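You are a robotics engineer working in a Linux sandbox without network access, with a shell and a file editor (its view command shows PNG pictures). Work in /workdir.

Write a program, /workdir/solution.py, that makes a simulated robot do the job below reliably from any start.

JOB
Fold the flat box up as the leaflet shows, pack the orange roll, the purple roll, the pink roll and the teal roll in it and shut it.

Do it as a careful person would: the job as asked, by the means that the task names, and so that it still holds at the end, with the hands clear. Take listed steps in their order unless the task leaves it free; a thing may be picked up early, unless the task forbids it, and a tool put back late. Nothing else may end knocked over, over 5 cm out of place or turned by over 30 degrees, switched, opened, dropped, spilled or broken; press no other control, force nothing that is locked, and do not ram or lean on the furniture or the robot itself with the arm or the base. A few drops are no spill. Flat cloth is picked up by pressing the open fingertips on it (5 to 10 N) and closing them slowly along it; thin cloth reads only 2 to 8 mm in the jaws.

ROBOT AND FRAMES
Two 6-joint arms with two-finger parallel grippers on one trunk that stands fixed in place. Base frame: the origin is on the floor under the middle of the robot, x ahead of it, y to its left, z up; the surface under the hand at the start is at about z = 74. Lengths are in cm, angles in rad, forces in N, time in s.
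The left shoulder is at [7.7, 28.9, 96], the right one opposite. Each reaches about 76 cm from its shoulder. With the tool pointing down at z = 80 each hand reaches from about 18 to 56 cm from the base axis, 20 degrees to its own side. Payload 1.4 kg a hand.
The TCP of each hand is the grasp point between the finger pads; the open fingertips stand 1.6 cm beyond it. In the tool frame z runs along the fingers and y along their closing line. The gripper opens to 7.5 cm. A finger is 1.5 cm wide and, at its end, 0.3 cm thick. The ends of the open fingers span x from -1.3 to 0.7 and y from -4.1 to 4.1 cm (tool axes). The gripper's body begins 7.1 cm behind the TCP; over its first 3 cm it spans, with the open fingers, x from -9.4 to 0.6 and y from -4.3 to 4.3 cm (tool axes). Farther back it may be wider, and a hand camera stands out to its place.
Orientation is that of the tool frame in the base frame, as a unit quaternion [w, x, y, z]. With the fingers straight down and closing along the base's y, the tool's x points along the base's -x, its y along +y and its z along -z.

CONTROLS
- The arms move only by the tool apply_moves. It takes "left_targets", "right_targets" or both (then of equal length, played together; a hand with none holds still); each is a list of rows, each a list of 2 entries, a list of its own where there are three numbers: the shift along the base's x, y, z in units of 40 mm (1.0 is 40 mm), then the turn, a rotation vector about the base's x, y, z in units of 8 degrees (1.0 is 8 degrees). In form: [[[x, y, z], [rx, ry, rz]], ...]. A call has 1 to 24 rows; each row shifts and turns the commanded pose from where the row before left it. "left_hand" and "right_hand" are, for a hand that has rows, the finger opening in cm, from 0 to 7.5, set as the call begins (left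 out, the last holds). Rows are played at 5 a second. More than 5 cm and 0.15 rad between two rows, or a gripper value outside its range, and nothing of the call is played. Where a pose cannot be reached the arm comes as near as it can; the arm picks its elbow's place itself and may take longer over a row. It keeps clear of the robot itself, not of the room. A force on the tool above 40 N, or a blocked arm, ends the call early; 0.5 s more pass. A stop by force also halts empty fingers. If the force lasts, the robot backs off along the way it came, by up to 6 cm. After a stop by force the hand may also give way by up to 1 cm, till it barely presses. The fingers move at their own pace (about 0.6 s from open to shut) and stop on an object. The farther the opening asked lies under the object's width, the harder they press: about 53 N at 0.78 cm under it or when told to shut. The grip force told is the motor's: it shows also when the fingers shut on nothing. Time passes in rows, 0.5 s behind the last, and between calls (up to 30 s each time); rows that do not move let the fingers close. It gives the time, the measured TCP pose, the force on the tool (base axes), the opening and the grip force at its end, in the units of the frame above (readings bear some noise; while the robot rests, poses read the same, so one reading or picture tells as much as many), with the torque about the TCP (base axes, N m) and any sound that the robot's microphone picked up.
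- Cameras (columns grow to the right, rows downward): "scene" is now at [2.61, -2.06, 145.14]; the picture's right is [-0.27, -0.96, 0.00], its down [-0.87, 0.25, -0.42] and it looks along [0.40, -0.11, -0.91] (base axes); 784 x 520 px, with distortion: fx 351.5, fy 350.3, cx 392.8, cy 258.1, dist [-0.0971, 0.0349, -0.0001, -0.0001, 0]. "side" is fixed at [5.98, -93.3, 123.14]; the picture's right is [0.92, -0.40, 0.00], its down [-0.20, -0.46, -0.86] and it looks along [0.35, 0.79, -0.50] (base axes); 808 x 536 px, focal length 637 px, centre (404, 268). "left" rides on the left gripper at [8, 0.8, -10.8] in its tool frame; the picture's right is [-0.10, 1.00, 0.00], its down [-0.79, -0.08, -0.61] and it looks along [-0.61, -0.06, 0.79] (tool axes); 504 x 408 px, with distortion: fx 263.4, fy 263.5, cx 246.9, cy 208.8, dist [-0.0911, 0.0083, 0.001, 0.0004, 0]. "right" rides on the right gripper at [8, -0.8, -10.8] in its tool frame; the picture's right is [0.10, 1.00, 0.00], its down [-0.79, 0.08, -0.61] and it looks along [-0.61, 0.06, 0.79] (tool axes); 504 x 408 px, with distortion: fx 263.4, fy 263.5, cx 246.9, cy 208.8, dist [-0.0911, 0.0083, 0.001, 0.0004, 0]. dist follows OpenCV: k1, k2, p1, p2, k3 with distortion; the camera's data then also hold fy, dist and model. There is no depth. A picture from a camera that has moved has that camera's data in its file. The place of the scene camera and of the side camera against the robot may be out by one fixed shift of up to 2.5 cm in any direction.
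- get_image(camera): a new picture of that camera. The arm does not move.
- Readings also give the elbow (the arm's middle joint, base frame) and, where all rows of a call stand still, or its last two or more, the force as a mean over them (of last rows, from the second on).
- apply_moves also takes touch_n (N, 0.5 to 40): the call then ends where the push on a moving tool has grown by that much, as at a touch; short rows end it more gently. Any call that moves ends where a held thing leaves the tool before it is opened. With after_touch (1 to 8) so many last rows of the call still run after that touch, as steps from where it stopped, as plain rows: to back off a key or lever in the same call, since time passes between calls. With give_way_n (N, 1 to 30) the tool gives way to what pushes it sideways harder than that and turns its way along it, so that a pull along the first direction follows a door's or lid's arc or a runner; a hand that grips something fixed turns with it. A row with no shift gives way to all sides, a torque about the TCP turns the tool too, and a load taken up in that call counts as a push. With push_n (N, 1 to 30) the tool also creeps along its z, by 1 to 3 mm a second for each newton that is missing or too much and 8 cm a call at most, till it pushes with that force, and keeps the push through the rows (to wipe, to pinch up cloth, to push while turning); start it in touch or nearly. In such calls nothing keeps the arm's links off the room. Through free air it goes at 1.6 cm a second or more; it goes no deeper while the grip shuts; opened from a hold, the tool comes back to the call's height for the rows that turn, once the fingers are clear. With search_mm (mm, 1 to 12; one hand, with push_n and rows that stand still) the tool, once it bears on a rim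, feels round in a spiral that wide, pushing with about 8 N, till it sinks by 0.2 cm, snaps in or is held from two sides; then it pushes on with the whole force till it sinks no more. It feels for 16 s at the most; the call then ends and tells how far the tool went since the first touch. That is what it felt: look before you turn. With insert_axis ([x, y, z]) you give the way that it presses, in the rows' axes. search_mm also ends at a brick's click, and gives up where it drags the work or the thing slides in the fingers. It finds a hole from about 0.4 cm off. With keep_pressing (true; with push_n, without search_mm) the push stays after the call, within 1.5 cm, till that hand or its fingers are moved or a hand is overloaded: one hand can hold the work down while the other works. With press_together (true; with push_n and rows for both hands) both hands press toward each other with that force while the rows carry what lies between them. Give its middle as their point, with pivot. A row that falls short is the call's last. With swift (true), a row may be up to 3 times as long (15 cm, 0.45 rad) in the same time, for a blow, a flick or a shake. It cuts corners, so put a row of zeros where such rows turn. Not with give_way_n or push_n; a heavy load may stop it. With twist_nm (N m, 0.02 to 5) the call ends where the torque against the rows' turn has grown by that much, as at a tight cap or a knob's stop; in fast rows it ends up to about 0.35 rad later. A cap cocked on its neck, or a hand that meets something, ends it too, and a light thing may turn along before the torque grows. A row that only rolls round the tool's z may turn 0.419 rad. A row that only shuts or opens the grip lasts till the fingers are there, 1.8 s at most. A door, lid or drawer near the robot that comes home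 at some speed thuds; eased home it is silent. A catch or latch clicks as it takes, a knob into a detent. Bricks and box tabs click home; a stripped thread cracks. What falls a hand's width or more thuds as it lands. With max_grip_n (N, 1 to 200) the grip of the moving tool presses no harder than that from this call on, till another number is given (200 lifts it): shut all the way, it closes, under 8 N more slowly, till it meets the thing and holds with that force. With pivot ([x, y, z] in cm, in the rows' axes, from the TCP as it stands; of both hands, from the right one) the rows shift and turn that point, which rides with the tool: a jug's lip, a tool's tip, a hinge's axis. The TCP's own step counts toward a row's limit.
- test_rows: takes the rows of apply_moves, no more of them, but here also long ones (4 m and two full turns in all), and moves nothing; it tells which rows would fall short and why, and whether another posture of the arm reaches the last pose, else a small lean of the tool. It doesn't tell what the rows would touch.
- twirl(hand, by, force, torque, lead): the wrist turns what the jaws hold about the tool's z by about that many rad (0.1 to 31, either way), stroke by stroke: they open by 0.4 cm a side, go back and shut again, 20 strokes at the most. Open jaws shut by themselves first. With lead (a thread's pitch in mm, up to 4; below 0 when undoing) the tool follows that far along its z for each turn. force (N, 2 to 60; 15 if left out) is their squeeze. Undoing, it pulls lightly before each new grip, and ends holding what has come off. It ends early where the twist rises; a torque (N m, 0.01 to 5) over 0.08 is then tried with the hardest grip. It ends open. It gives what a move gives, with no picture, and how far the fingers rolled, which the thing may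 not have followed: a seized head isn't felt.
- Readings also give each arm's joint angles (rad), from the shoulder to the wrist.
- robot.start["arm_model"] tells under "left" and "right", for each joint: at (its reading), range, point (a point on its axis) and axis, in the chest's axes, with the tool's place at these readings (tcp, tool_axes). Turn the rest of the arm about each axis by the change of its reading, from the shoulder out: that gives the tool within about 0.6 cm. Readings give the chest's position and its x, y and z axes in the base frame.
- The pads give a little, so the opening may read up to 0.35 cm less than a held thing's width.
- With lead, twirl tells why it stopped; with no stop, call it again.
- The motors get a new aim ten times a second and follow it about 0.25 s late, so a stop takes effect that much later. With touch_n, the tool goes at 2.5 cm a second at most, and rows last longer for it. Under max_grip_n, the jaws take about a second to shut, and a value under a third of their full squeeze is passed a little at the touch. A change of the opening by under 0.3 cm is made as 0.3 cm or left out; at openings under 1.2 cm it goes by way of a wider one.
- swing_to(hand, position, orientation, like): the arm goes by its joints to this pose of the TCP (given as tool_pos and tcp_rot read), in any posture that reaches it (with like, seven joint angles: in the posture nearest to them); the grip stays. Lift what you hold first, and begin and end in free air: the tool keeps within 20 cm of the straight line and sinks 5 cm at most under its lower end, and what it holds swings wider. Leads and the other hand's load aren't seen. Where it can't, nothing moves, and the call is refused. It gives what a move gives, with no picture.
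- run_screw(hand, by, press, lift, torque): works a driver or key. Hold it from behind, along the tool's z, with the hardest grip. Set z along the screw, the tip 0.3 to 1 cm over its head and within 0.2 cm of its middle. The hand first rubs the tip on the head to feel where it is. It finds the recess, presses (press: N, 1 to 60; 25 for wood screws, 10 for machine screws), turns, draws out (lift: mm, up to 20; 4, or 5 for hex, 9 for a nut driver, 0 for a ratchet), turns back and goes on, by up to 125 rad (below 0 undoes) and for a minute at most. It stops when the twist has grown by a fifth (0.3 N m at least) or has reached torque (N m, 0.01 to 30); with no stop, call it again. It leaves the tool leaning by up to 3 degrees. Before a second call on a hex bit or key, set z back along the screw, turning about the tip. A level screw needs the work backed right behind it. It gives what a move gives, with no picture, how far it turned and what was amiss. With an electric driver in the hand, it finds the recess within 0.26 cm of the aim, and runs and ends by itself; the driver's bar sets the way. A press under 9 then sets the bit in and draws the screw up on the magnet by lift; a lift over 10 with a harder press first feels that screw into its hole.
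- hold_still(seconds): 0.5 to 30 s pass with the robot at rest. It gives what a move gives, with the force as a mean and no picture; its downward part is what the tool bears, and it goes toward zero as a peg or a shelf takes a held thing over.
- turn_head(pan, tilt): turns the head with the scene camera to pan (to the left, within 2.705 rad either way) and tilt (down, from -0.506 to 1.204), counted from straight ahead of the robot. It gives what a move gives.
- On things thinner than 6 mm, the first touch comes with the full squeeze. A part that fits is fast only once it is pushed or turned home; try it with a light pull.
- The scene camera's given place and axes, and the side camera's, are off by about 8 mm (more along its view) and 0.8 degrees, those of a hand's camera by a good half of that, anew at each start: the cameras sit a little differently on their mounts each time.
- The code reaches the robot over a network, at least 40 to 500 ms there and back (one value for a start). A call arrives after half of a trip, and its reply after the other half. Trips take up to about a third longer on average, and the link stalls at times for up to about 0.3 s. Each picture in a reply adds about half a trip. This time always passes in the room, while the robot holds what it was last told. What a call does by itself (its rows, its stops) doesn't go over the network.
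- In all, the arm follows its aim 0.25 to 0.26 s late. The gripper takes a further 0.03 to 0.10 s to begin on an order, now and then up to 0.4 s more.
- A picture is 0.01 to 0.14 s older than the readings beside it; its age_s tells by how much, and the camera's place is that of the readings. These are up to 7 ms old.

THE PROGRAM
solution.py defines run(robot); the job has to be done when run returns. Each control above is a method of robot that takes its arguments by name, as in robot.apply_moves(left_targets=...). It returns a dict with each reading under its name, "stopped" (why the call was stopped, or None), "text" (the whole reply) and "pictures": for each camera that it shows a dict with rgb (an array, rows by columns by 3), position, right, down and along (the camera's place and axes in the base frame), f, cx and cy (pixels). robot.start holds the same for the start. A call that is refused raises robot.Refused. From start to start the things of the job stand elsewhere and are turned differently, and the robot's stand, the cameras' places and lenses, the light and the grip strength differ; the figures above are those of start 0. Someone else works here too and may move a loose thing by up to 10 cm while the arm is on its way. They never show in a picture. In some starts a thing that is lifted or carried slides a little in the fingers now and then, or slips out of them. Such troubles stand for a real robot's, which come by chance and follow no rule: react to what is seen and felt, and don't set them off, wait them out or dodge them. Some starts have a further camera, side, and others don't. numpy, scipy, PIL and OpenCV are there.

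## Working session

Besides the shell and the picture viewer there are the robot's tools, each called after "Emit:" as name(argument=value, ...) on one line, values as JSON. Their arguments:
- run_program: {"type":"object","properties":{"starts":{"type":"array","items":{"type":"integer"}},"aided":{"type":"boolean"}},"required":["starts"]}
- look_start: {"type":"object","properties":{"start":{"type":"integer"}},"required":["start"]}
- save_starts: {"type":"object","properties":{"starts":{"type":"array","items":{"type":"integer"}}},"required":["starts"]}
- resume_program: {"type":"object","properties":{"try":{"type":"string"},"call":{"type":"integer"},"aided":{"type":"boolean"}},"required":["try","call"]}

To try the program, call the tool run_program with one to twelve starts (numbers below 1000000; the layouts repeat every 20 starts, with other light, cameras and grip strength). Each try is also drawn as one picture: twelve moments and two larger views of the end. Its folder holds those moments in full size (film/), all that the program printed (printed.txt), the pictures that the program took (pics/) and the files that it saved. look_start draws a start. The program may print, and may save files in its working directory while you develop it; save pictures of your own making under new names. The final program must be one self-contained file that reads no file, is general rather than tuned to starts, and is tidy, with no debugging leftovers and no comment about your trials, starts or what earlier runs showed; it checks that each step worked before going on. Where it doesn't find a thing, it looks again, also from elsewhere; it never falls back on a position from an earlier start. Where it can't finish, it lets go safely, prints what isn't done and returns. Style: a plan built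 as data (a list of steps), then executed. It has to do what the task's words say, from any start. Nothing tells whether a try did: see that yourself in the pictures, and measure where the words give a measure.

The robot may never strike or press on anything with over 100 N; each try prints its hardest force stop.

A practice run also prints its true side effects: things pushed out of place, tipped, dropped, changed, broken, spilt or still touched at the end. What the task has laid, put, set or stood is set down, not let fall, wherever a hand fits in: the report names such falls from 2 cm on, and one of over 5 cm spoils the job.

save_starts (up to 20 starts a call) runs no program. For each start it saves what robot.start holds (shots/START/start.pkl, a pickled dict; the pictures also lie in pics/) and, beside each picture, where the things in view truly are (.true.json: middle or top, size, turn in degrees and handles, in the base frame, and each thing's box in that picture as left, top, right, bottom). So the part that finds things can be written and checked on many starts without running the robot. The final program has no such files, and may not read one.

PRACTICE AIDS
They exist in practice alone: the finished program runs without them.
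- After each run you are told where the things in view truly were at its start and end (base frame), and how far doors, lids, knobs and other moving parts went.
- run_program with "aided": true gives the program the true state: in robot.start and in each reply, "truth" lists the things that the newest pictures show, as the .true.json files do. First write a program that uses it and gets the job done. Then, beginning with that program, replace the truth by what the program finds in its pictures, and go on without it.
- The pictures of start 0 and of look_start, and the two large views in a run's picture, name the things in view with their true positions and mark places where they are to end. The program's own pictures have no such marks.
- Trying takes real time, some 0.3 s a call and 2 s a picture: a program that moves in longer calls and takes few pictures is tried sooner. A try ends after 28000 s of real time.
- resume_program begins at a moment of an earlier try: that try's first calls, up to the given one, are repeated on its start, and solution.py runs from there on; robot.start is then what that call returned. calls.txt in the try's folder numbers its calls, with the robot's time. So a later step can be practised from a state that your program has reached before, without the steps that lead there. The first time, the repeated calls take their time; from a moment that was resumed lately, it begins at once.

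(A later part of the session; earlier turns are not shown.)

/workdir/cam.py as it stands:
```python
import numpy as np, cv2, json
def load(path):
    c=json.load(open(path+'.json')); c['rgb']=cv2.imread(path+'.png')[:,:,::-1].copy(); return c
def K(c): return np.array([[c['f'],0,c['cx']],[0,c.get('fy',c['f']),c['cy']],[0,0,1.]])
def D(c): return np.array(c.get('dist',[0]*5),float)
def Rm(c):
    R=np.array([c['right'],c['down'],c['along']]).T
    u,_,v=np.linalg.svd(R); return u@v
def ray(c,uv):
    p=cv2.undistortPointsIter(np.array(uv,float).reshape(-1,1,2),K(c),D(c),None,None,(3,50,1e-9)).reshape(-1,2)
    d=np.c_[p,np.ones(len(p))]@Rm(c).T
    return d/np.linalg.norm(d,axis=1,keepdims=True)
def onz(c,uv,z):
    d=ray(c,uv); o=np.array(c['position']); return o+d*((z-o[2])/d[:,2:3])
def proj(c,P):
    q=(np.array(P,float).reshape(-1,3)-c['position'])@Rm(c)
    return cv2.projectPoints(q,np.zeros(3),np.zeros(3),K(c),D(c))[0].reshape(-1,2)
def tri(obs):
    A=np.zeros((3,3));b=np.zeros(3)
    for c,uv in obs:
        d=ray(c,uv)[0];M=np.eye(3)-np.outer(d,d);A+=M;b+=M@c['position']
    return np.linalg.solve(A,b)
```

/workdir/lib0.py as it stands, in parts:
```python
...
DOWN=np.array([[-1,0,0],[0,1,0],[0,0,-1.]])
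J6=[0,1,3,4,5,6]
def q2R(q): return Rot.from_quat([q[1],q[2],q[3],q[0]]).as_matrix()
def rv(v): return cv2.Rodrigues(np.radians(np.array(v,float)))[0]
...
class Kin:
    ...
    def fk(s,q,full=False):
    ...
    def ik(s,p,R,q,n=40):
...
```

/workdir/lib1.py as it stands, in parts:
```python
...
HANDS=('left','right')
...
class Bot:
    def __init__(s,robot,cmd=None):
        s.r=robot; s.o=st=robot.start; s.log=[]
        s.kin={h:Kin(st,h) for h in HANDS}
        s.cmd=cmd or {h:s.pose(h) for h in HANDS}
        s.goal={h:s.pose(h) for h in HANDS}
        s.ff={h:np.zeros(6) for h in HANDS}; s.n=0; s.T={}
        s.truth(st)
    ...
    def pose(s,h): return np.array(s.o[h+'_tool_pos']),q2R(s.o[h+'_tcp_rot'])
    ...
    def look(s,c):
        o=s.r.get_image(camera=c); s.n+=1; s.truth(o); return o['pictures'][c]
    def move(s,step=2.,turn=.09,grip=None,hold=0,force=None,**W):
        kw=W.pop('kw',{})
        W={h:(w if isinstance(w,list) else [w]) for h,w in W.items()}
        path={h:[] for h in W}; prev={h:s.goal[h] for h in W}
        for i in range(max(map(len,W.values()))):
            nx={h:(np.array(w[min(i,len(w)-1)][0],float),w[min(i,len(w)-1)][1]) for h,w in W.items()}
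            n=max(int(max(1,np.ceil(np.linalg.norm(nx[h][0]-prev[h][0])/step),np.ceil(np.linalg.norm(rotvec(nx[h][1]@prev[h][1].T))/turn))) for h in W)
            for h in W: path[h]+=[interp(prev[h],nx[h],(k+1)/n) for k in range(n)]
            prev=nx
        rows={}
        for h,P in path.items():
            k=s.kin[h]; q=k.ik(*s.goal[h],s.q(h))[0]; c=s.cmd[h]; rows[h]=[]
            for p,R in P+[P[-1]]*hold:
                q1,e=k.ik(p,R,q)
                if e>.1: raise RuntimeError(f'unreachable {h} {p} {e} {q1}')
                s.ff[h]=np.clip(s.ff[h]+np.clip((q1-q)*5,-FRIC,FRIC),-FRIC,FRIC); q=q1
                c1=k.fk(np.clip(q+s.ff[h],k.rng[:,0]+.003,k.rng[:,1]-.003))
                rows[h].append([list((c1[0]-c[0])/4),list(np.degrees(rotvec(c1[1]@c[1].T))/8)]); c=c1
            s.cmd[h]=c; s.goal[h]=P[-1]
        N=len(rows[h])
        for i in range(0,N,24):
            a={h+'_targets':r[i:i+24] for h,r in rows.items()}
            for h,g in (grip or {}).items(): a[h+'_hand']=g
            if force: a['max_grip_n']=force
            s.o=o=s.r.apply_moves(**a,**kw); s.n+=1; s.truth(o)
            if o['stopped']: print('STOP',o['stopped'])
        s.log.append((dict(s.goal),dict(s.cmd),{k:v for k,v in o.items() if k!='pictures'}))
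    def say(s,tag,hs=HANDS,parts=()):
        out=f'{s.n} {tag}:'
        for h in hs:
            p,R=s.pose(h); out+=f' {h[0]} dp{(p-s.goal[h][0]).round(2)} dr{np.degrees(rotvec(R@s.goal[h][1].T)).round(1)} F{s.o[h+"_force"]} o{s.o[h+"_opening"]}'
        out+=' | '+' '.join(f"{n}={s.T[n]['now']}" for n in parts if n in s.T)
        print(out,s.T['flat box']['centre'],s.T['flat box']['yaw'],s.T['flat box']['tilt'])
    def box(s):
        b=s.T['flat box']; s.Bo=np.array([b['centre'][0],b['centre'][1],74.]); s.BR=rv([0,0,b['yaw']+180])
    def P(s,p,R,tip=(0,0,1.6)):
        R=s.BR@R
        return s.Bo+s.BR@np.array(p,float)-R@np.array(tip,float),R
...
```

View /workdir/runs/006_start18/film.png

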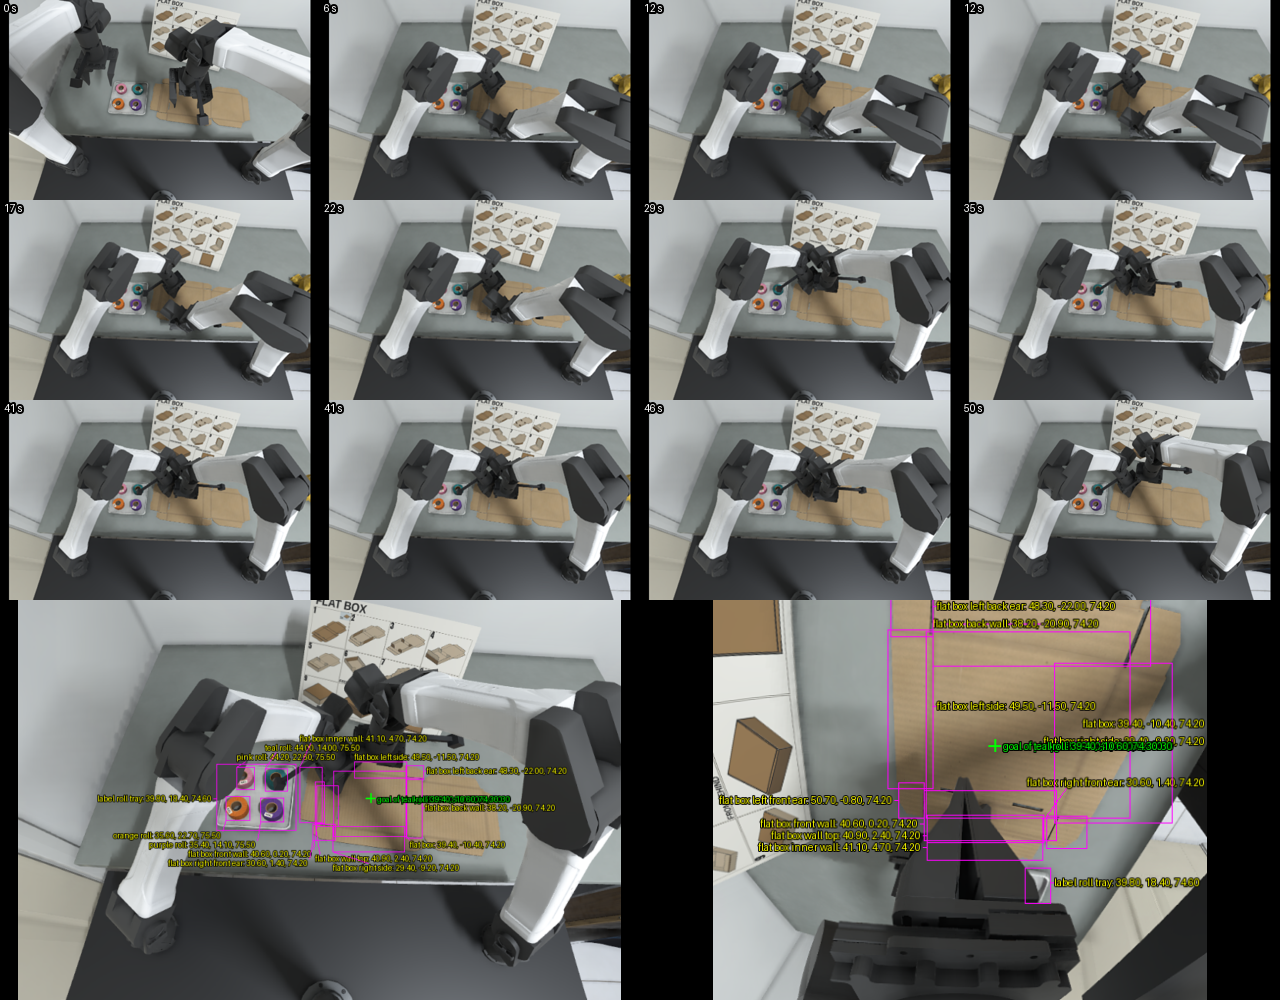

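```bash
cd /workdir; cat > a3.py <<'EOF'
import json,glob,numpy as np
np.set_printoptions(precision=2,suppress=True)
acc={}
for i in range(20):
    T={}
    for f in glob.glob(f'shots/{i}/pics/*.true.json'):
        for t in json.load(open(f))['things']: T[t['name']]=t
    c=np.array(T['flat box']['centre'][:2]);y=np.radians(T['flat box']['yaw']+180)
    if 'flat box inner wall' in T and 'flat box back wall' in T:
        d=np.array(T['flat box inner wall']['centre'][:2])-T['flat box back wall']['centre'][:2]; y=np.arctan2(d[1],d[0])-np.pi/2
    R=np.array([[np.cos(y),np.sin(y)],[-np.sin(y),np.cos(y)]])
    for n,t in T.items():
        if n.startswith('flat box '):
            for k in ('centre','pivot','top'):
                if k in t: acc.setdefault((n,k),[]).append(R@(np.array(t[k][:2])-c))
            if 'handles' in t: acc.setdefault((n,'h'),[]).append(R@(np.array(t['handles'][0][:2])-c))
for k in sorted(acc): print(k,len(acc[k]),np.mean(acc[k],0),np.std(acc[k],0).max().round(2))
from cam import *
def rect(path,c0,yaw,s=30):
    c=load(path);X,Y=np.meshgrid(np.arange(15,-15,-1/s),np.arange(20,-35,-1/s),indexing='ij')
    y=np.radians(yaw+180);P=np.stack([c0[0]+X*np.cos(y)-Y*np.sin(y),c0[1]+X*np.sin(y)+Y*np.cos(y),X*0+74.3],-1)
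    uv=proj(c,P).reshape(*X.shape,2).astype('f4')
    return cv2.remap(c['rgb'][:,:,::-1],uv[...,0],uv[...,1],cv2.INTER_CUBIC)
im=rect('shots/3/pics/000_side',(50.1,-17.1),174)
im2=rect('runs/002_start0/pics/021_right',(30.7,-24.7),-175)
cv2.imwrite('v/m0.png',np.vstack([im,im2[:600]]))
EOF
python3 a3.py
```

```text
('flat box back wall', 'centre') 20 [  0.   -10.62] 0.04
('flat box back wall', 'pivot') 20 [ 0.01 -8.66] 0.04
('flat box front wall', 'centre') 20 [-0.01 10.63] 0.04
('flat box front wall', 'pivot') 20 [0.01 8.68] 0.04
('flat box inner wall', 'centre') 19 [-0.   15.17] 0.05
('flat box inner wall', 'h') 19 [ 0.01 16.27] 0.05
('flat box inner wall', 'pivot') 19 [ 0.01 13.24] 0.05
('flat box inside', 'top') 20 [-0.   -0.16] 0.05
('flat box left back ear', 'centre') 6 [ 10.1  -10.55] 0.06
('flat box left back ear', 'h') 6 [  9.29 -12.17] 0.05
('flat box left back ear', 'pivot') 6 [10.19 -8.28] 0.03
('flat box left front ear', 'centre') 17 [10.1  10.74] 0.05
('flat box left front ear', 'h') 17 [ 9.29 12.55] 0.04
('flat box left front ear', 'pivot') 17 [10.19  8.31] 0.04
('flat box left lid wing', 'centre') 1 [  9.18 -21.05] 0.0
('flat box left lid wing', 'h') 1 [ 10.01 -21.87] 0.0
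('flat box left lid wing', 'pivot') 1 [  7.7  -20.78] 0.0
('flat box left side', 'centre') 19 [10.11 -0.  ] 0.05
('flat box left side', 'pivot') 19 [8.17 0.01] 0.05
('flat box lid', 'centre') 1 [  0.09 -20.74] 0.0
('flat box lid', 'pivot') 1 [  0.06 -12.59] 0.0
('flat box right back ear', 'centre') 16 [-10.09 -10.54] 0.04
('flat box right back ear', 'h') 16 [ -9.67 -12.18] 0.04
('flat box right back ear', 'pivot') 16 [-10.19  -8.33] 0.05
('flat box right front ear', 'centre') 19 [-10.08  10.76] 0.05
('flat box right front ear', 'h') 19 [-9.67 12.56] 0.05
('flat box right front ear', 'pivot') 19 [-10.18   8.32] 0.04
('flat box right lid wing', 'centre') 3 [ -9.16 -21.01] 0.06
('flat box right lid wing', 'h') 3 [-10.   -21.81] 0.04
('flat box right lid wing', 'pivot') 3 [ -7.7  -20.73] 0.07
('flat box right side', 'centre') 20 [-10.12   0.  ] 0.04
('flat box right side', 'pivot') 20 [-8.14  0.01] 0.04
('flat box wall top', 'centre') 19 [ 0.01 12.93] 0.04
('flat box wall top', 'pivot') 19 [ 0.01 12.56] 0.05
```

View /workdir/v/m0.png

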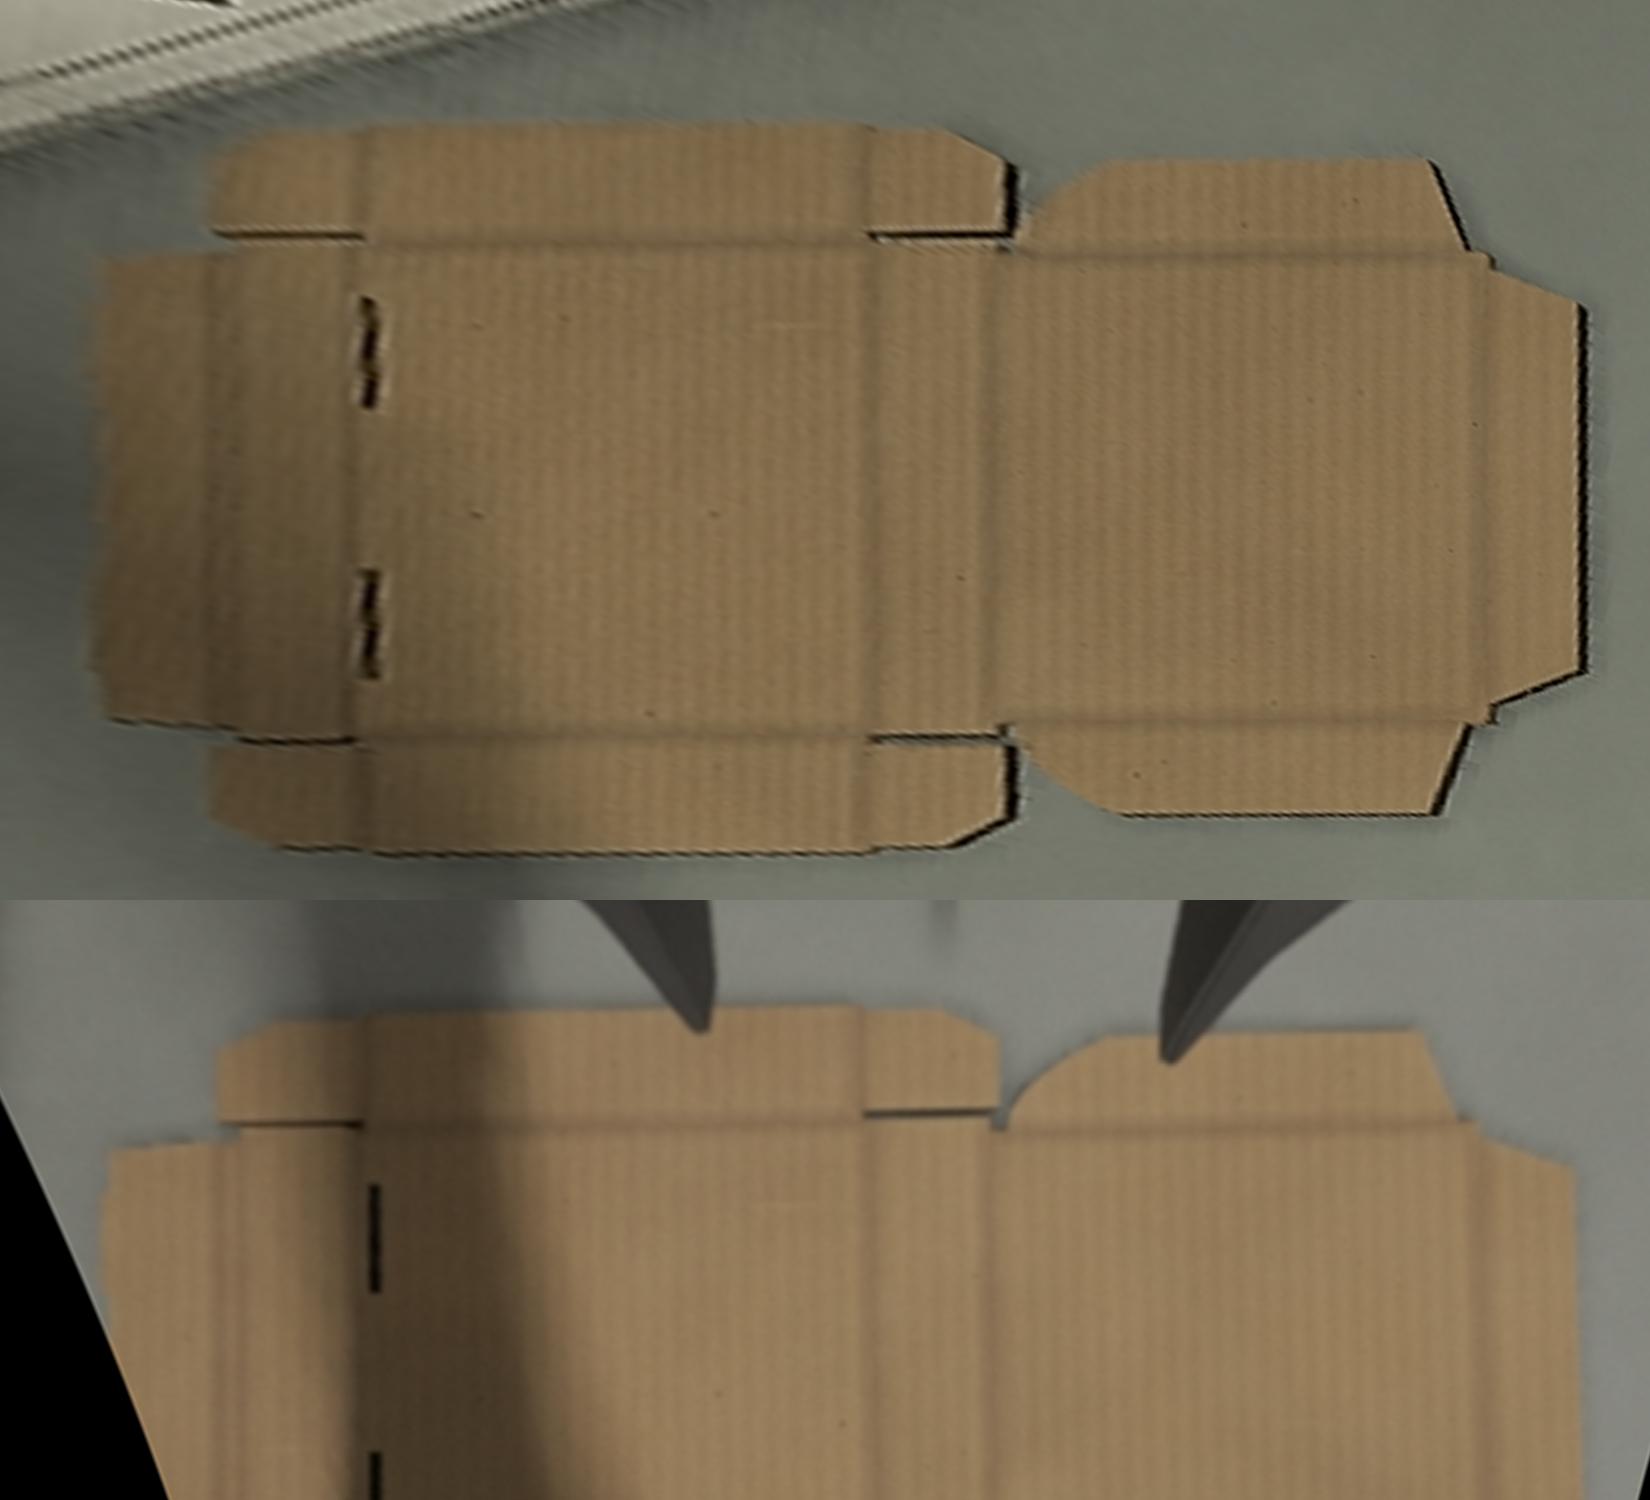

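```bash
cd /workdir; cat > a1.py <<'EOF'
from lib0 import *
np.set_printoptions(precision=3,suppress=True,linewidth=170)
log,st=pickle.load(open('runs/004_start18/log.pkl','rb'))
for mode,L in (('pos',0),('damp',.0),('damp',.02),('damp',.05),('damp',.1),('damp',.2),('damp',.3),('w',.05),('w',.1),('w',.2),('w',.3)):
  for h in ('right',):
    k=Kin(st,h); A=[];B=[];A2=[];B2=[]
    for cmd,o in log:
        q=np.array(o[h+'_joint angles'])[J6]
        pm=np.array(o[h+'_tool_pos']);Rm=q2R(o[h+'_tcp_rot'])
        qc,e=k.ik(*cmd[h],q); qm,_=k.ik(pm,Rm,q)
        p,R,J,_=k.fk(qm,True);J[:3]/=100
        if mode=='pos': M=np.vstack([np.linalg.pinv(J[:3].T),np.linalg.pinv(J[3:].T)])
        elif mode=='damp': M=np.linalg.solve(J@J.T+L*L*np.eye(6),J)
        else: M=np.linalg.solve(J@J.T+np.diag([0,0,0,1,1,1])*(L*10)**2,J)
        M=-M*(qc-qm)
        A.append(M[:3]);B.append(o[h+'_force']);A2.append(M[3:]);B2.append(o[h+'_torque'])
    out=[]
    for a,b in ((A,B),(A2,B2)):
        a=np.vstack(a);b=np.concatenate(b);x=np.linalg.lstsq(a,b,rcond=None)[0];out+=[x.round(1),np.std(a@x-b).round(3),np.std(b).round(3)]
    print(mode,L,h,*out)
EOF
python3 a1.py
```

```text
pos 0 right [24.6 15.8 83.2  6.5  1.7 39.7] 0.801 1.595 [-2.5 -0.3  0.7  6.6  2.4  4.1] 0.023 0.038
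damp 0.0 right [21.5 20.9 17.9  1.5 -2.1  4.1] 0.623 1.595 [-3.6 -0.1 -0.2  1.7  2.1  2.2] 0.024 0.038
damp 0.02 right [21.7 21.2 18.3  1.6 -2.1  4.2] 0.622 1.595 [-3.6 -0.1 -0.2  1.7  2.1  2.2] 0.024 0.038
damp 0.05 right [22.5 22.6 20.7  1.8 -2.1  4.4] 0.616 1.595 [-3.8 -0.1 -0.2  1.8  2.1  2.3] 0.024 0.038
damp 0.1 right [25.4 26.6 28.8  2.8 -1.5  5. ] 0.612 1.595 [-4.1 -0.2 -0.3  2.2  2.2  2.4] 0.024 0.038
damp 0.2 right [37.1 38.9 60.5  5.9  2.7  7.5] 0.636 1.595 [-4.6 -0.3 -1.   3.3  2.3  2.8] 0.023 0.038
damp 0.3 right [ 56.   56.8 111.5  10.   12.1  12.2] 0.661 1.595 [-4.3 -0.3  2.2  4.2  2.5  3.2] 0.023 0.038
w 0.05 right [23.2 24.1 31.1  4.7  3.1  5.5] 0.641 1.595 [-4.2 -0.2 -0.4  3.4  2.9  3. ] 0.023 0.038
w 0.1 right [25.4 21.1 51.9  5.9  2.   8.2] 0.729 1.595 [-5.3 -0.4 -1.1  8.4  5.1  5.2] 0.023 0.038
w 0.2 right [25.7 17.6 71.   6.3  1.7 16. ] 0.78 1.595 [-8.5 -1.3 -3.8 28.  13.2 13.2] 0.023 0.038
w 0.3 right [25.2 16.6 77.1  6.4  1.7 23.4] 0.791 1.595 [-13.7  -2.8  -8.1  60.4  26.4  26.2] 0.023 0.038
```

```bash
cd /workdir
python3 - <<'EOF'
s=open('lib1.py').read()
s=s.replace("HANDS=(","KP=np.array([80,80,80,10,10,10.])\nHANDS=(")
s=s.replace("s.n=0; s.T={}","s.n=0; s.T={}; s.F={h:np.zeros(3) for h in HANDS}")
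s=s.replace("hold=0,force=None,**W","hold=0,force=None,F=None,**W")
s=s.replace("""            for p,R in P+[P[-1]]*hold:
""","""            F0=s.F[h]; F1=s.F[h]=np.array((F or {}).get(h,(0,0,0)),float)
            for i,(p,R) in enumerate(P+[P[-1]]*hold):
                f=F0+(F1-F0)*min(1,(i+1)/min(4,len(P)+hold))
""")
s=s.replace("c1=k.fk(np.clip(q+s.ff[h],","c1=k.fk(np.clip(q+s.ff[h]+k.fk(q,True)[2][:3].T@f/100/KP,")
open('lib1.py','w').write(s)
EOF
cat > e2.py <<'EOF'
def run(robot):
    b=Bot(robot); b.box(); P=b.P
    RL=rv([-40,0,0])@rv([0,0,-60])@DOWN
    name='right side'; sg=-1; R_=['right']; W=lambda v:b.BR@np.array(v,float)
    b.move(left=P((3,8,10),RL),right=P((-13,-4,10),rv([0,0,90])@DOWN),grip=dict(left=0),force=20)
    b.move(left=P((3,6,1),RL)); b.move(left=P((3,6,.3),RL),F=dict(left=(0,0,-15)),hold=4)
    for lean,op in ((8,6),(30,6),(15,0)):
        RR=rv([0,-lean,0])@rv([0,0,90])@DOWN
        tip=(0,op/2,1.6)
        b.move(right=P((-12.9,-3,1.5),RR,tip),grip=dict(right=op))
        b.move(right=P((-12.9,-3,0),RR,tip),step=.4,F=dict(right=(0,0,-2)),hold=2); b.say('down',R_,parts=[name])
        b.look('right')
        b.move(right=P((-12.1,-3,0),RR,tip),step=.2,F=dict(right=W((4,0,-1))),hold=2); b.say('push',R_,parts=[name])
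        b.look('right')
        for a in (5,10,20,35,50,70,90):
            a=np.radians(a);r=4
            b.move(right=P((sg*(8.15+r*np.cos(a)),-3,r*np.sin(a)),RR,tip),step=.2,F=dict(right=W((3*np.cos(a)+.5*np.sin(a),0,-3*np.sin(a)+.5*np.cos(a))))); b.say(f'a{np.degrees(a):.0f}',R_,parts=[name])
        b.look('right');b.say('',R_,parts=[name])
        b.move(right=P((sg*13.5,-3,4),RR,tip),step=.5); b.say('back',R_,parts=[name])
        b.look('right');b.say('',R_,parts=[name])
        if b.T[name]['now']>5: break
EOF
cat lib0.py lib1.py e2.py > solution.py
```

```text
(no output)
```

Emit:
run_program(starts=[18], aided=true)

```text
start 18: the program ran to its end; ended at 68 s after 48 calls; force stops 0; side effects: roll box is still touched; picture: runs/007_start18/film.png
truly, at the start (base frame, cm): flat box middle [39.5, -10.4, 74.1], turned 173.0 degrees; orange roll middle [35.6, 22.7, 75.5], turned -141.0 degrees; flat box inside top [39.4, -10.5, 74.3], turned 173.0 degrees; purple roll middle [35.4, 14.1, 75.5], turned -106.0 degrees; pink roll middle [44.2, 22.6, 75.5], turned -71.0 degrees; teal roll middle [44.0, 14.0, 75.5], turned -36.0 degrees; flat box right side middle [29.4, -9.2, 74.1], turned to 0.0 degrees (shut 90.0, open 0.0); flat box right front ear middle [30.7, 1.5, 74.1], turned to 0.0 degrees (shut 90.0, open 0.0); label roll tray middle [39.8, 18.4, 74.6], turned -91.0 degrees; flat box right back ear middle [28.2, -19.7, 74.1], turned to 0.0 degrees (shut 90.0, open 0.0); flat box front wall middle [40.7, 0.2, 74.1], turned to -0.0 degrees (shut 90.0, open 0.0); flat box wall top middle [40.9, 2.5, 74.1], turned to 0.0 degrees (shut 90.0, open 0.0); flat box back wall middle [38.2, -20.9, 74.1], turned to -0.0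 degrees (shut 90.0, open 0.0); flat box inner wall middle [41.2, 4.7, 74.1], turned to 0.0 degrees (shut 90.0, open 0.0); flat box right lid wing middle [27.9, -30.2, 74.1], turned to 0.0 degrees (shut 90.0, open 0.0); flat box left side middle [49.5, -11.5, 74.1], turned to 0.0 degrees (shut 90.0, open 0.0)
truly, at the end (base frame, cm): flat box middle [39.6, -10.6, 74.1], turned 173.0 degrees; orange roll middle [35.6, 22.7, 75.5], turned -141.0 degrees; flat box inside top [39.6, -10.7, 74.3], turned 173.0 degrees; purple roll middle [35.4, 14.1, 75.5], turned -106.0 degrees; pink roll middle [44.2, 22.6, 75.5], turned -71.0 degrees; teal roll middle [44.0, 14.0, 75.5], turned -36.0 degrees; flat box front wall middle [40.8, 0.0, 74.2], turned to 0.0 degrees (shut 90.0, open 0.0); flat box wall top middle [41.1, 2.3, 74.2], turned to -0.0 degrees (shut 90.0, open 0.0); flat box right side middle [29.5, -9.4, 74.1], turned to -0.0 degrees (shut 90.0, open 0.0); flat box left front ear middle [50.9, -1.1, 74.2], turned to 0.0 degrees (shut 90.0, open 0.0); flat box inner wall middle [41.3, 4.5, 74.2], turned to -0.0 degrees (shut 90.0, open 0.0); flat box left side middle [49.6, -11.7, 74.2], turned to 0.0 degrees (shut 90.0, open 0.0); flat box right back ear middle [28.4, -19.9, 74.2], turned to 0.0 degrees (shut 90.0, open 0.0); flat box right front ear middle [30.8, 1.3, 74.2], turned to 0.0 degrees (shut 90.0, open 0.0); flat box back wall middle [38.4, -21.1, 74.2], turned to -0.0 degrees (shut 90.0, open 0.0); flat box left back ear middle [48.4, -22.2, 74.2], turned to -0.0 degrees (shut 90.0, open 0.0)
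truly, parts that move: flat box right side turns from 90 (shut) to 0 (open) degrees: 0 at the start, 0 to 1.4 on the way, -0 at the end; flat box right front ear turns from 90 (shut) to 0 (open) degrees: 0 at the start, 0 to 0 on the way, 0 at the end; flat box right back ear turns from 90 (shut) to 0 (open) degrees: 0 at the start, 0 to 0 on the way, 0 at the end; flat box front wall turns from 90 (shut) to 0 (open) degrees: -0 at the start, -0 to -0 on the way, 0 at the end; flat box wall top turns from 90 (shut) to 0 (open) degrees: 0 at the start, 0 to 0 on the way, -0 at the end; flat box back wall turns from 90 (shut) to 0 (open) degrees: -0 at the start, -0 to -0 on the way, -0 at the end; flat box inner wall turns from 90 (shut) to 0 (open) degrees: 0 at the start, 0 to 0 on the way, -0 at the end; flat box right lid wing turns from 90 (shut) to 0 (open) degrees: 0 at the start, 0 to 0 on the way, -0 at the end
5, 74.1] 173.0 0
25 a10: r dp[0.98 0.56 0.23] dr[ 1.3 -1.6  0.2] F[-1.1, 0.1, -2.4] o6.0 | right side=1.2 [39.6, -10.5, 74.1] 173.0 0
26 a20: r dp[0.8  0.5  0.14] dr[ 1.1 -1.6  0.3] F[-0.6, 1.3, -3.0] o6.0 | right side=1.2 [39.6, -10.5, 74.1] 173.0 0
27 a35: r dp[0.6  0.35 0.04] dr[ 0.8 -1.4 -0.1] F[-0.3, -0.3, -2.3] o6.0 | right side=1.2 [39.6, -10.5, 74.1] 173.0 0
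28 a50: r dp[ 0.41  0.04 -0.15] dr[ 0.3 -0.5 -0.2] F[-0.8, 0.2, -2.3] o6.0 | right side=1.2 [39.6, -10.5, 74.1] 173.0 0
29 a70: r dp[-0.03 -0.14 -0.44] dr[0.1 0.5 0.1] F[-1.1, 1.0, -2.4] o6.0 | right side=1.2 [39.6, -10.5, 74.1] 173.0 0
30 a90: r dp[-0.42 -0.07 -0.76] dr[0.1 1.6 0.1] F[-1.6, -1.5, 1.3] o6.0 | right side=1.2 [39.6, -10.5, 74.1] 173.0 0
31 : r dp[-0.42 -0.07 -0.76] dr[0.1 1.6 0.1] F[-1.6, -1.5, 1.3] o6.0 | right side=1.2 [39.6, -10.5, 74.1] 173.0 0
32 back: r dp[-0.12 -0.25 -0.26] dr[-0.3  0.8  0.2] F[2.3, 1.9, -1.8] o6.0 | right side=1.2 [39.6, -10.5, 74.1] 173.0 0
33 : r dp[-0.12 -0.25 -0.26] dr[-0.3  0.8  0.2] F[2.3, 1.9, -1.8] o6.0 | right side=1.2 [39.6, -10.5, 74.1] 173.0 0
35 down: r dp[-1.42 -0.16 -0.09] dr[0.4 3.9 0.5] F[-3.9, 0.6, 12.3] o0.04 | right side=1.2 [39.6, -10.5, 74.1] 173.0 0
37 push: r dp[0.69 0.45 0.02] dr[ 1.2 -0.6  0.1] F[-3.7, -0.7, 2.5] o0.0 | right side=-0.0 [39.6, -10.6, 74.1] 173.0 0
39 a5: r dp[1.1  0.67 0.2 ] dr[ 1.4 -1.9  0.2] F[-0.3, 0.1, -2.2] o0.0 | right side=-0.0 [39.6, -10.6, 74.1] 173.0 0
40 a10: r dp[1.31 0.67 0.25] dr[ 1.5 -2.4  0.2] F[0.2, 0.4, -1.6] o0.0 | right side=-0.0 [39.6, -10.6, 74.1] 173.0 0
41 a20: r dp[1.19 0.54 0.11] dr[ 1.3 -2.1  0.2] F[-0.3, 0.0, -2.4] o0.0 | right side=-0.0 [39.6, -10.6, 74.1] 173.0 0
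42 a35: r dp[1.04 0.31 0.06] dr[ 1.  -2.  -0.2] F[-1.0, 0.4, -2.5] o0.0 | right side=-0.0 [39.6, -10.6, 74.1] 173.0 0
43 a50: r dp[ 0.75  0.18 -0.13] dr[ 0.2 -1.5 -0.1] F[-0.5, 1.0, -3.0] o0.0 | right side=-0.0 [39.6, -10.6, 74.1] 173.0 0
44 a70: r dp[ 0.24 -0.05 -0.39] dr[ 0.3 -0.3 -0.1] F[-0.9, 0.6, -2.4] o0.0 | right side=-0.0 [39.6, -10.6, 74.1] 173.0 0
45 a90: r dp[-0.27 -0.14 -0.54] dr[ 0.2  1.  -0.1] F[-2.3, -2.0, 1.5] o0.0 | right side=-0.0 [39.6, -10.6, 74.1] 173.0 0
46 : r dp[-0.27 -0.14 -0.54] dr[ 0.2  1.  -0.1] F[-2.3, -2.0, 1.5] o0.0 | right side=-0.0 [39.6, -10.6, 74.1] 173.0 0
47 back: r dp[-0.12 -0.28 -0.24] dr[-0.4  0.4  0.2] F[2.2, 1.7, -2.6] o0.0 | right side=-0.0 [39.6, -10.6, 74.1] 173.0 0
48 : r dp[-0.12 -0.28 -0.24] dr[-0.4  0.4  0.2] F[2.2, 1.7, -2.6] o0.0 | right side=-0.0 [39.6, -10.6, 74.1] 173.0 0
```

```bash
cd /workdir; head -19 runs/007_start18/printed.txt | cut -c1-110; cat > mont.py <<'EOF'
import cv2,numpy as np,glob,sys
# usage: mont.py glob [cols] [crop x0,y0,x1,y1|-] [scale] [idx list]
fs=sorted(glob.glob(sys.argv[1])); cols=int(sys.argv[2]) if len(sys.argv)>2 else 4
if len(sys.argv)>5: fs=eval('fs'+sys.argv[5]) if sys.argv[5][0]=='[' else [fs[int(i)] for i in sys.argv[5].split(',')]
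ims=[]
for f in fs:
    im=cv2.imread(f)
    if len(sys.argv)>3 and sys.argv[3]!='-':
        x0,y0,x1,y1=map(int,sys.argv[3].split(','));im=im[y0:y1,x0:x1]
    s=float(sys.argv[4]) if len(sys.argv)>4 else 1
    im=cv2.resize(im,None,fx=s,fy=s,interpolation=cv2.INTER_CUBIC if s>=1 else cv2.INTER_AREA)
    cv2.putText(im,f.split('/')[-1][:-4],(3,14),0,.5,(0,255,255),1);ims.append(im)
H=max(i.shape[0] for i in ims);W=max(i.shape[1] for i in ims)
ims=[cv2.copyMakeBorder(i,0,H-i.shape[0],0,W-i.shape[1],0) for i in ims]
ims+=[ims[0]*0]*(-len(ims)%cols)
cv2.imwrite('v/m.png',np.vstack([np.hstack(ims[k:k+cols]) for k in range(0,len(ims),cols)]))
EOF
python3 mont.py 'runs/007_start18/pics/*_right.png' 3 120,60,380,260 2 1,2,5,6,9,10
```

```text
5 down: r dp[-0.48 -0.35 -0.  ] dr[-0.6  0.7  0.2] F[-1.0, -1.9, 7.3] o6.0 | right side=0.0 [39.6, -10.5, 74.1
7 push: r dp[ 0.52 -0.08  0.13] dr[-0.3 -1.2  0.1] F[-5.6, -1.6, 2.6] o6.04 | right side=-0.0 [39.6, -10.5, 74
9 a5: r dp[ 0.56 -0.06 -0.14] dr[-0.2 -1.1  0.1] F[-2.4, 0.5, -3.1] o6.0 | right side=0.9 [39.6, -10.5, 74.1] 
10 a10: r dp[1.26 0.15 0.33] dr[ 0.3 -2.6  0.2] F[-0.5, 0.5, -1.4] o6.0 | right side=1.4 [39.6, -10.5, 74.1] 1
11 a20: r dp[1.39 0.43 0.12] dr[ 0.9 -3.3  0.3] F[-0.4, 0.5, -2.7] o6.0 | right side=1.4 [39.6, -10.5, 74.1] 1
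12 a35: r dp[ 1.32  0.3  -0.05] dr[ 0.4 -2.9  0.4] F[-0.6, 0.4, -1.0] o6.0 | right side=1.4 [39.6, -10.5, 74.1
13 a50: r dp[ 1.06  0.14 -0.21] dr[ 0.3 -2.3  0.2] F[-0.5, 0.1, -1.8] o6.0 | right side=1.4 [39.6, -10.5, 74.1
14 a70: r dp[ 0.52  0.2  -0.23] dr[ 0.7 -1.   0.3] F[-1.7, -1.5, -1.4] o6.0 | right side=1.4 [39.6, -10.5, 74.
15 a90: r dp[-0.21  0.01 -0.55] dr[0.1 0.6 0.2] F[-3.2, -2.0, 0.8] o6.0 | right side=1.4 [39.6, -10.5, 74.1] 1
16 : r dp[-0.21  0.01 -0.55] dr[0.1 0.6 0.2] F[-3.2, -2.0, 0.8] o6.0 | right side=1.4 [39.6, -10.5, 74.1] 173.
17 back: r dp[-0.08 -0.14 -0.28] dr[-0.4  0.5  0.1] F[2.1, 3.1, 0.0] o6.0 | right side=1.4 [39.6, -10.5, 74.1]
18 : r dp[-0.08 -0.14 -0.28] dr[-0.4  0.5  0.1] F[2.1, 3.1, 0.0] o6.0 | right side=1.4 [39.6, -10.5, 74.1] 173
20 down: r dp[-0.43 -0.53 -0.14] dr[-0.9  0.5 -0.1] F[-1.7, 0.8, 7.0] o6.0 | right side=1.4 [39.6, -10.5, 74.1
22 push: r dp[1.   0.7  0.22] dr[ 1.5 -1.6  0.3] F[-1.9, -1.4, 1.7] o6.0 | right side=1.2 [39.6, -10.5, 74.1] 
24 a5: r dp[0.95 0.61 0.13] dr[ 1.3 -1.6  0.4] F[-0.1, -0.5, -2.6] o6.0 | right side=1.2 [39.6, -10.5, 74.1] 1
25 a10: r dp[0.98 0.56 0.23] dr[ 1.3 -1.6  0.2] F[-1.1, 0.1, -2.4] o6.0 | right side=1.2 [39.6, -10.5, 74.1] 1
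26 a20: r dp[0.8  0.5  0.14] dr[ 1.1 -1.6  0.3] F[-0.6, 1.3, -3.0] o6.0 | right side=1.2 [39.6, -10.5, 74.1] 1
27 a35: r dp[0.6  0.35 0.04] dr[ 0.8 -1.4 -0.1] F[-0.3, -0.3, -2.3] o6.0 | right side=1.2 [39.6, -10.5, 74.1] 
28 a50: r dp[ 0.41  0.04 -0.15] dr[ 0.3 -0.5 -0.2] F[-0.8, 0.2, -2.3] o6.0 | right side=1.2 [39.6, -10.5, 74.1
```

View /workdir/v/m.png

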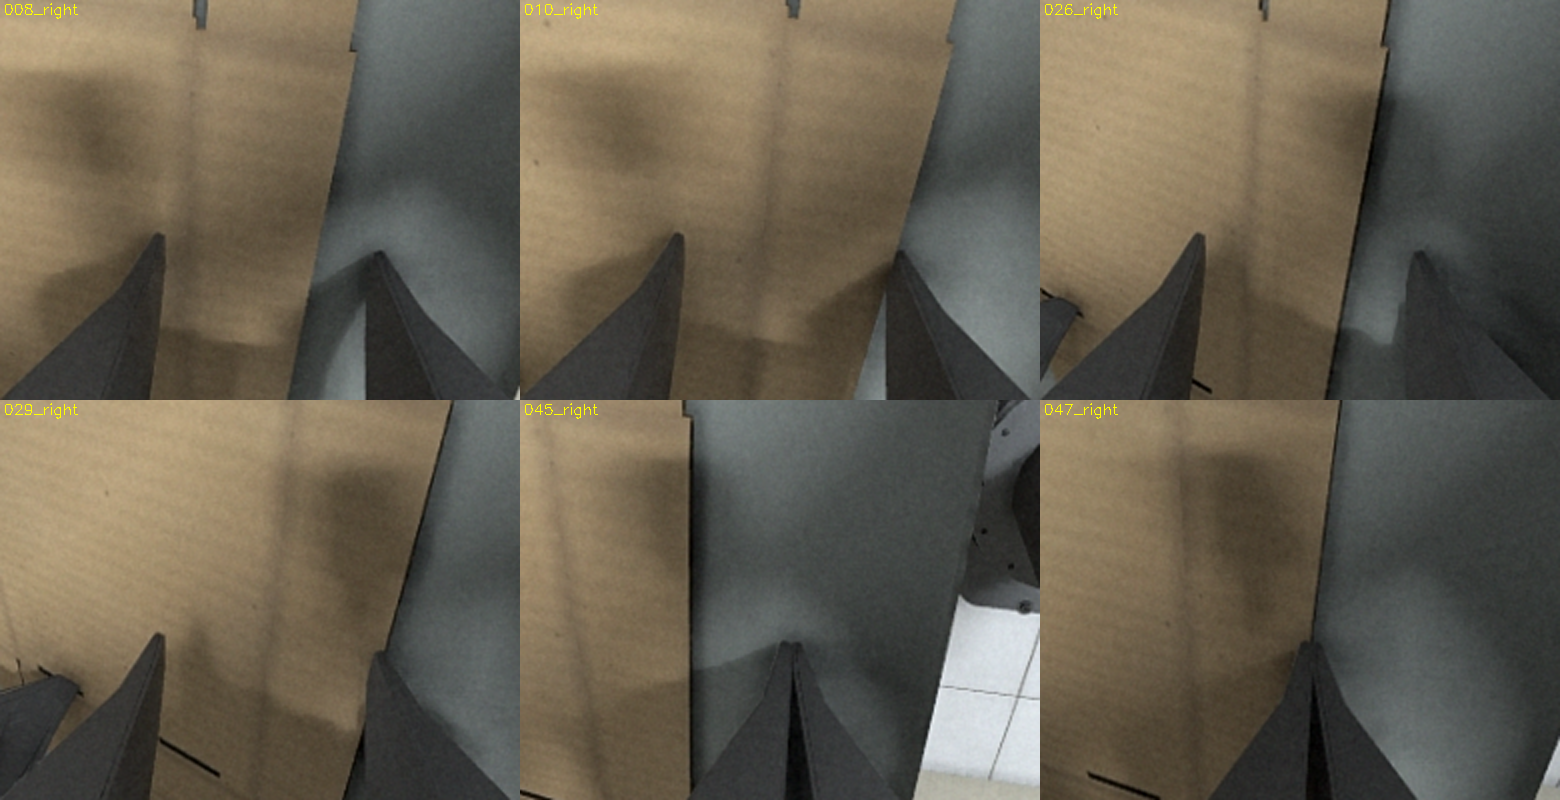

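```bash
cd /workdir; cat > e2.py <<'EOF'
def run(robot):
    b=Bot(robot); b.box(); P=b.P
    RL=rv([-40,0,0])@rv([0,0,-60])@DOWN
    name='right side'; sg=-1; R_=['right']; W=lambda v:b.BR@np.array(v,float)
    b.move(left=P((3,8,10),RL),right=P((-13,-4,10),rv([0,0,90])@DOWN),grip=dict(left=0),force=20)
    b.move(left=P((3,3,1),RL)); b.move(left=P((3,3,.3),RL),F=dict(left=(0,0,-22)),hold=4)
    for lean,op,f in ((8,6,7),(20,6,7),(0,6,7)):
        RR=rv([0,-lean,0])@rv([0,0,90])@DOWN
        tip=(0,op/2,1.6)
        b.move(right=P((-12.3,-3,1.5),RR,tip),grip=dict(right=op))
        b.move(right=P((-12.3,-3,0.2),RR,tip),step=.3,F=dict(right=(0,0,-2)),hold=2); b.say('down',R_,parts=[name])
        b.move(right=P((-11.5,-3,0.1),RR,tip),step=.2,F=dict(right=W((f,0,-1))),hold=3); b.say('push',R_,parts=[name])
        b.look('right')
        d=b.pose('right')[0]-b.goal['right'][0]
        for a in (3,6,9,12,16,20,28,36,50,70,90):
            a=np.radians(a);r=4;p,R=P((sg*(7.5+r*np.cos(a)),-3,.1+r*np.sin(a)),RR,tip)
            g=f*max(.3,1-a)
            b.move(right=(p+d,R),step=.1,F=dict(right=W((g*np.cos(a),0,-g*np.sin(a))))); b.say(f'a{np.degrees(a):.0f}',R_,parts=[name])
        b.look('right');b.say('',R_,parts=[name])
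        b.move(right=P((sg*13.5,-3,4),RR,tip),step=.5); b.say('back',R_,parts=[name])
        b.look('right');b.say('',R_,parts=[name])
        if b.T[name]['now']>5: break
EOF
cat lib0.py lib1.py e2.py > solution.py
```

```text
(no output)
```

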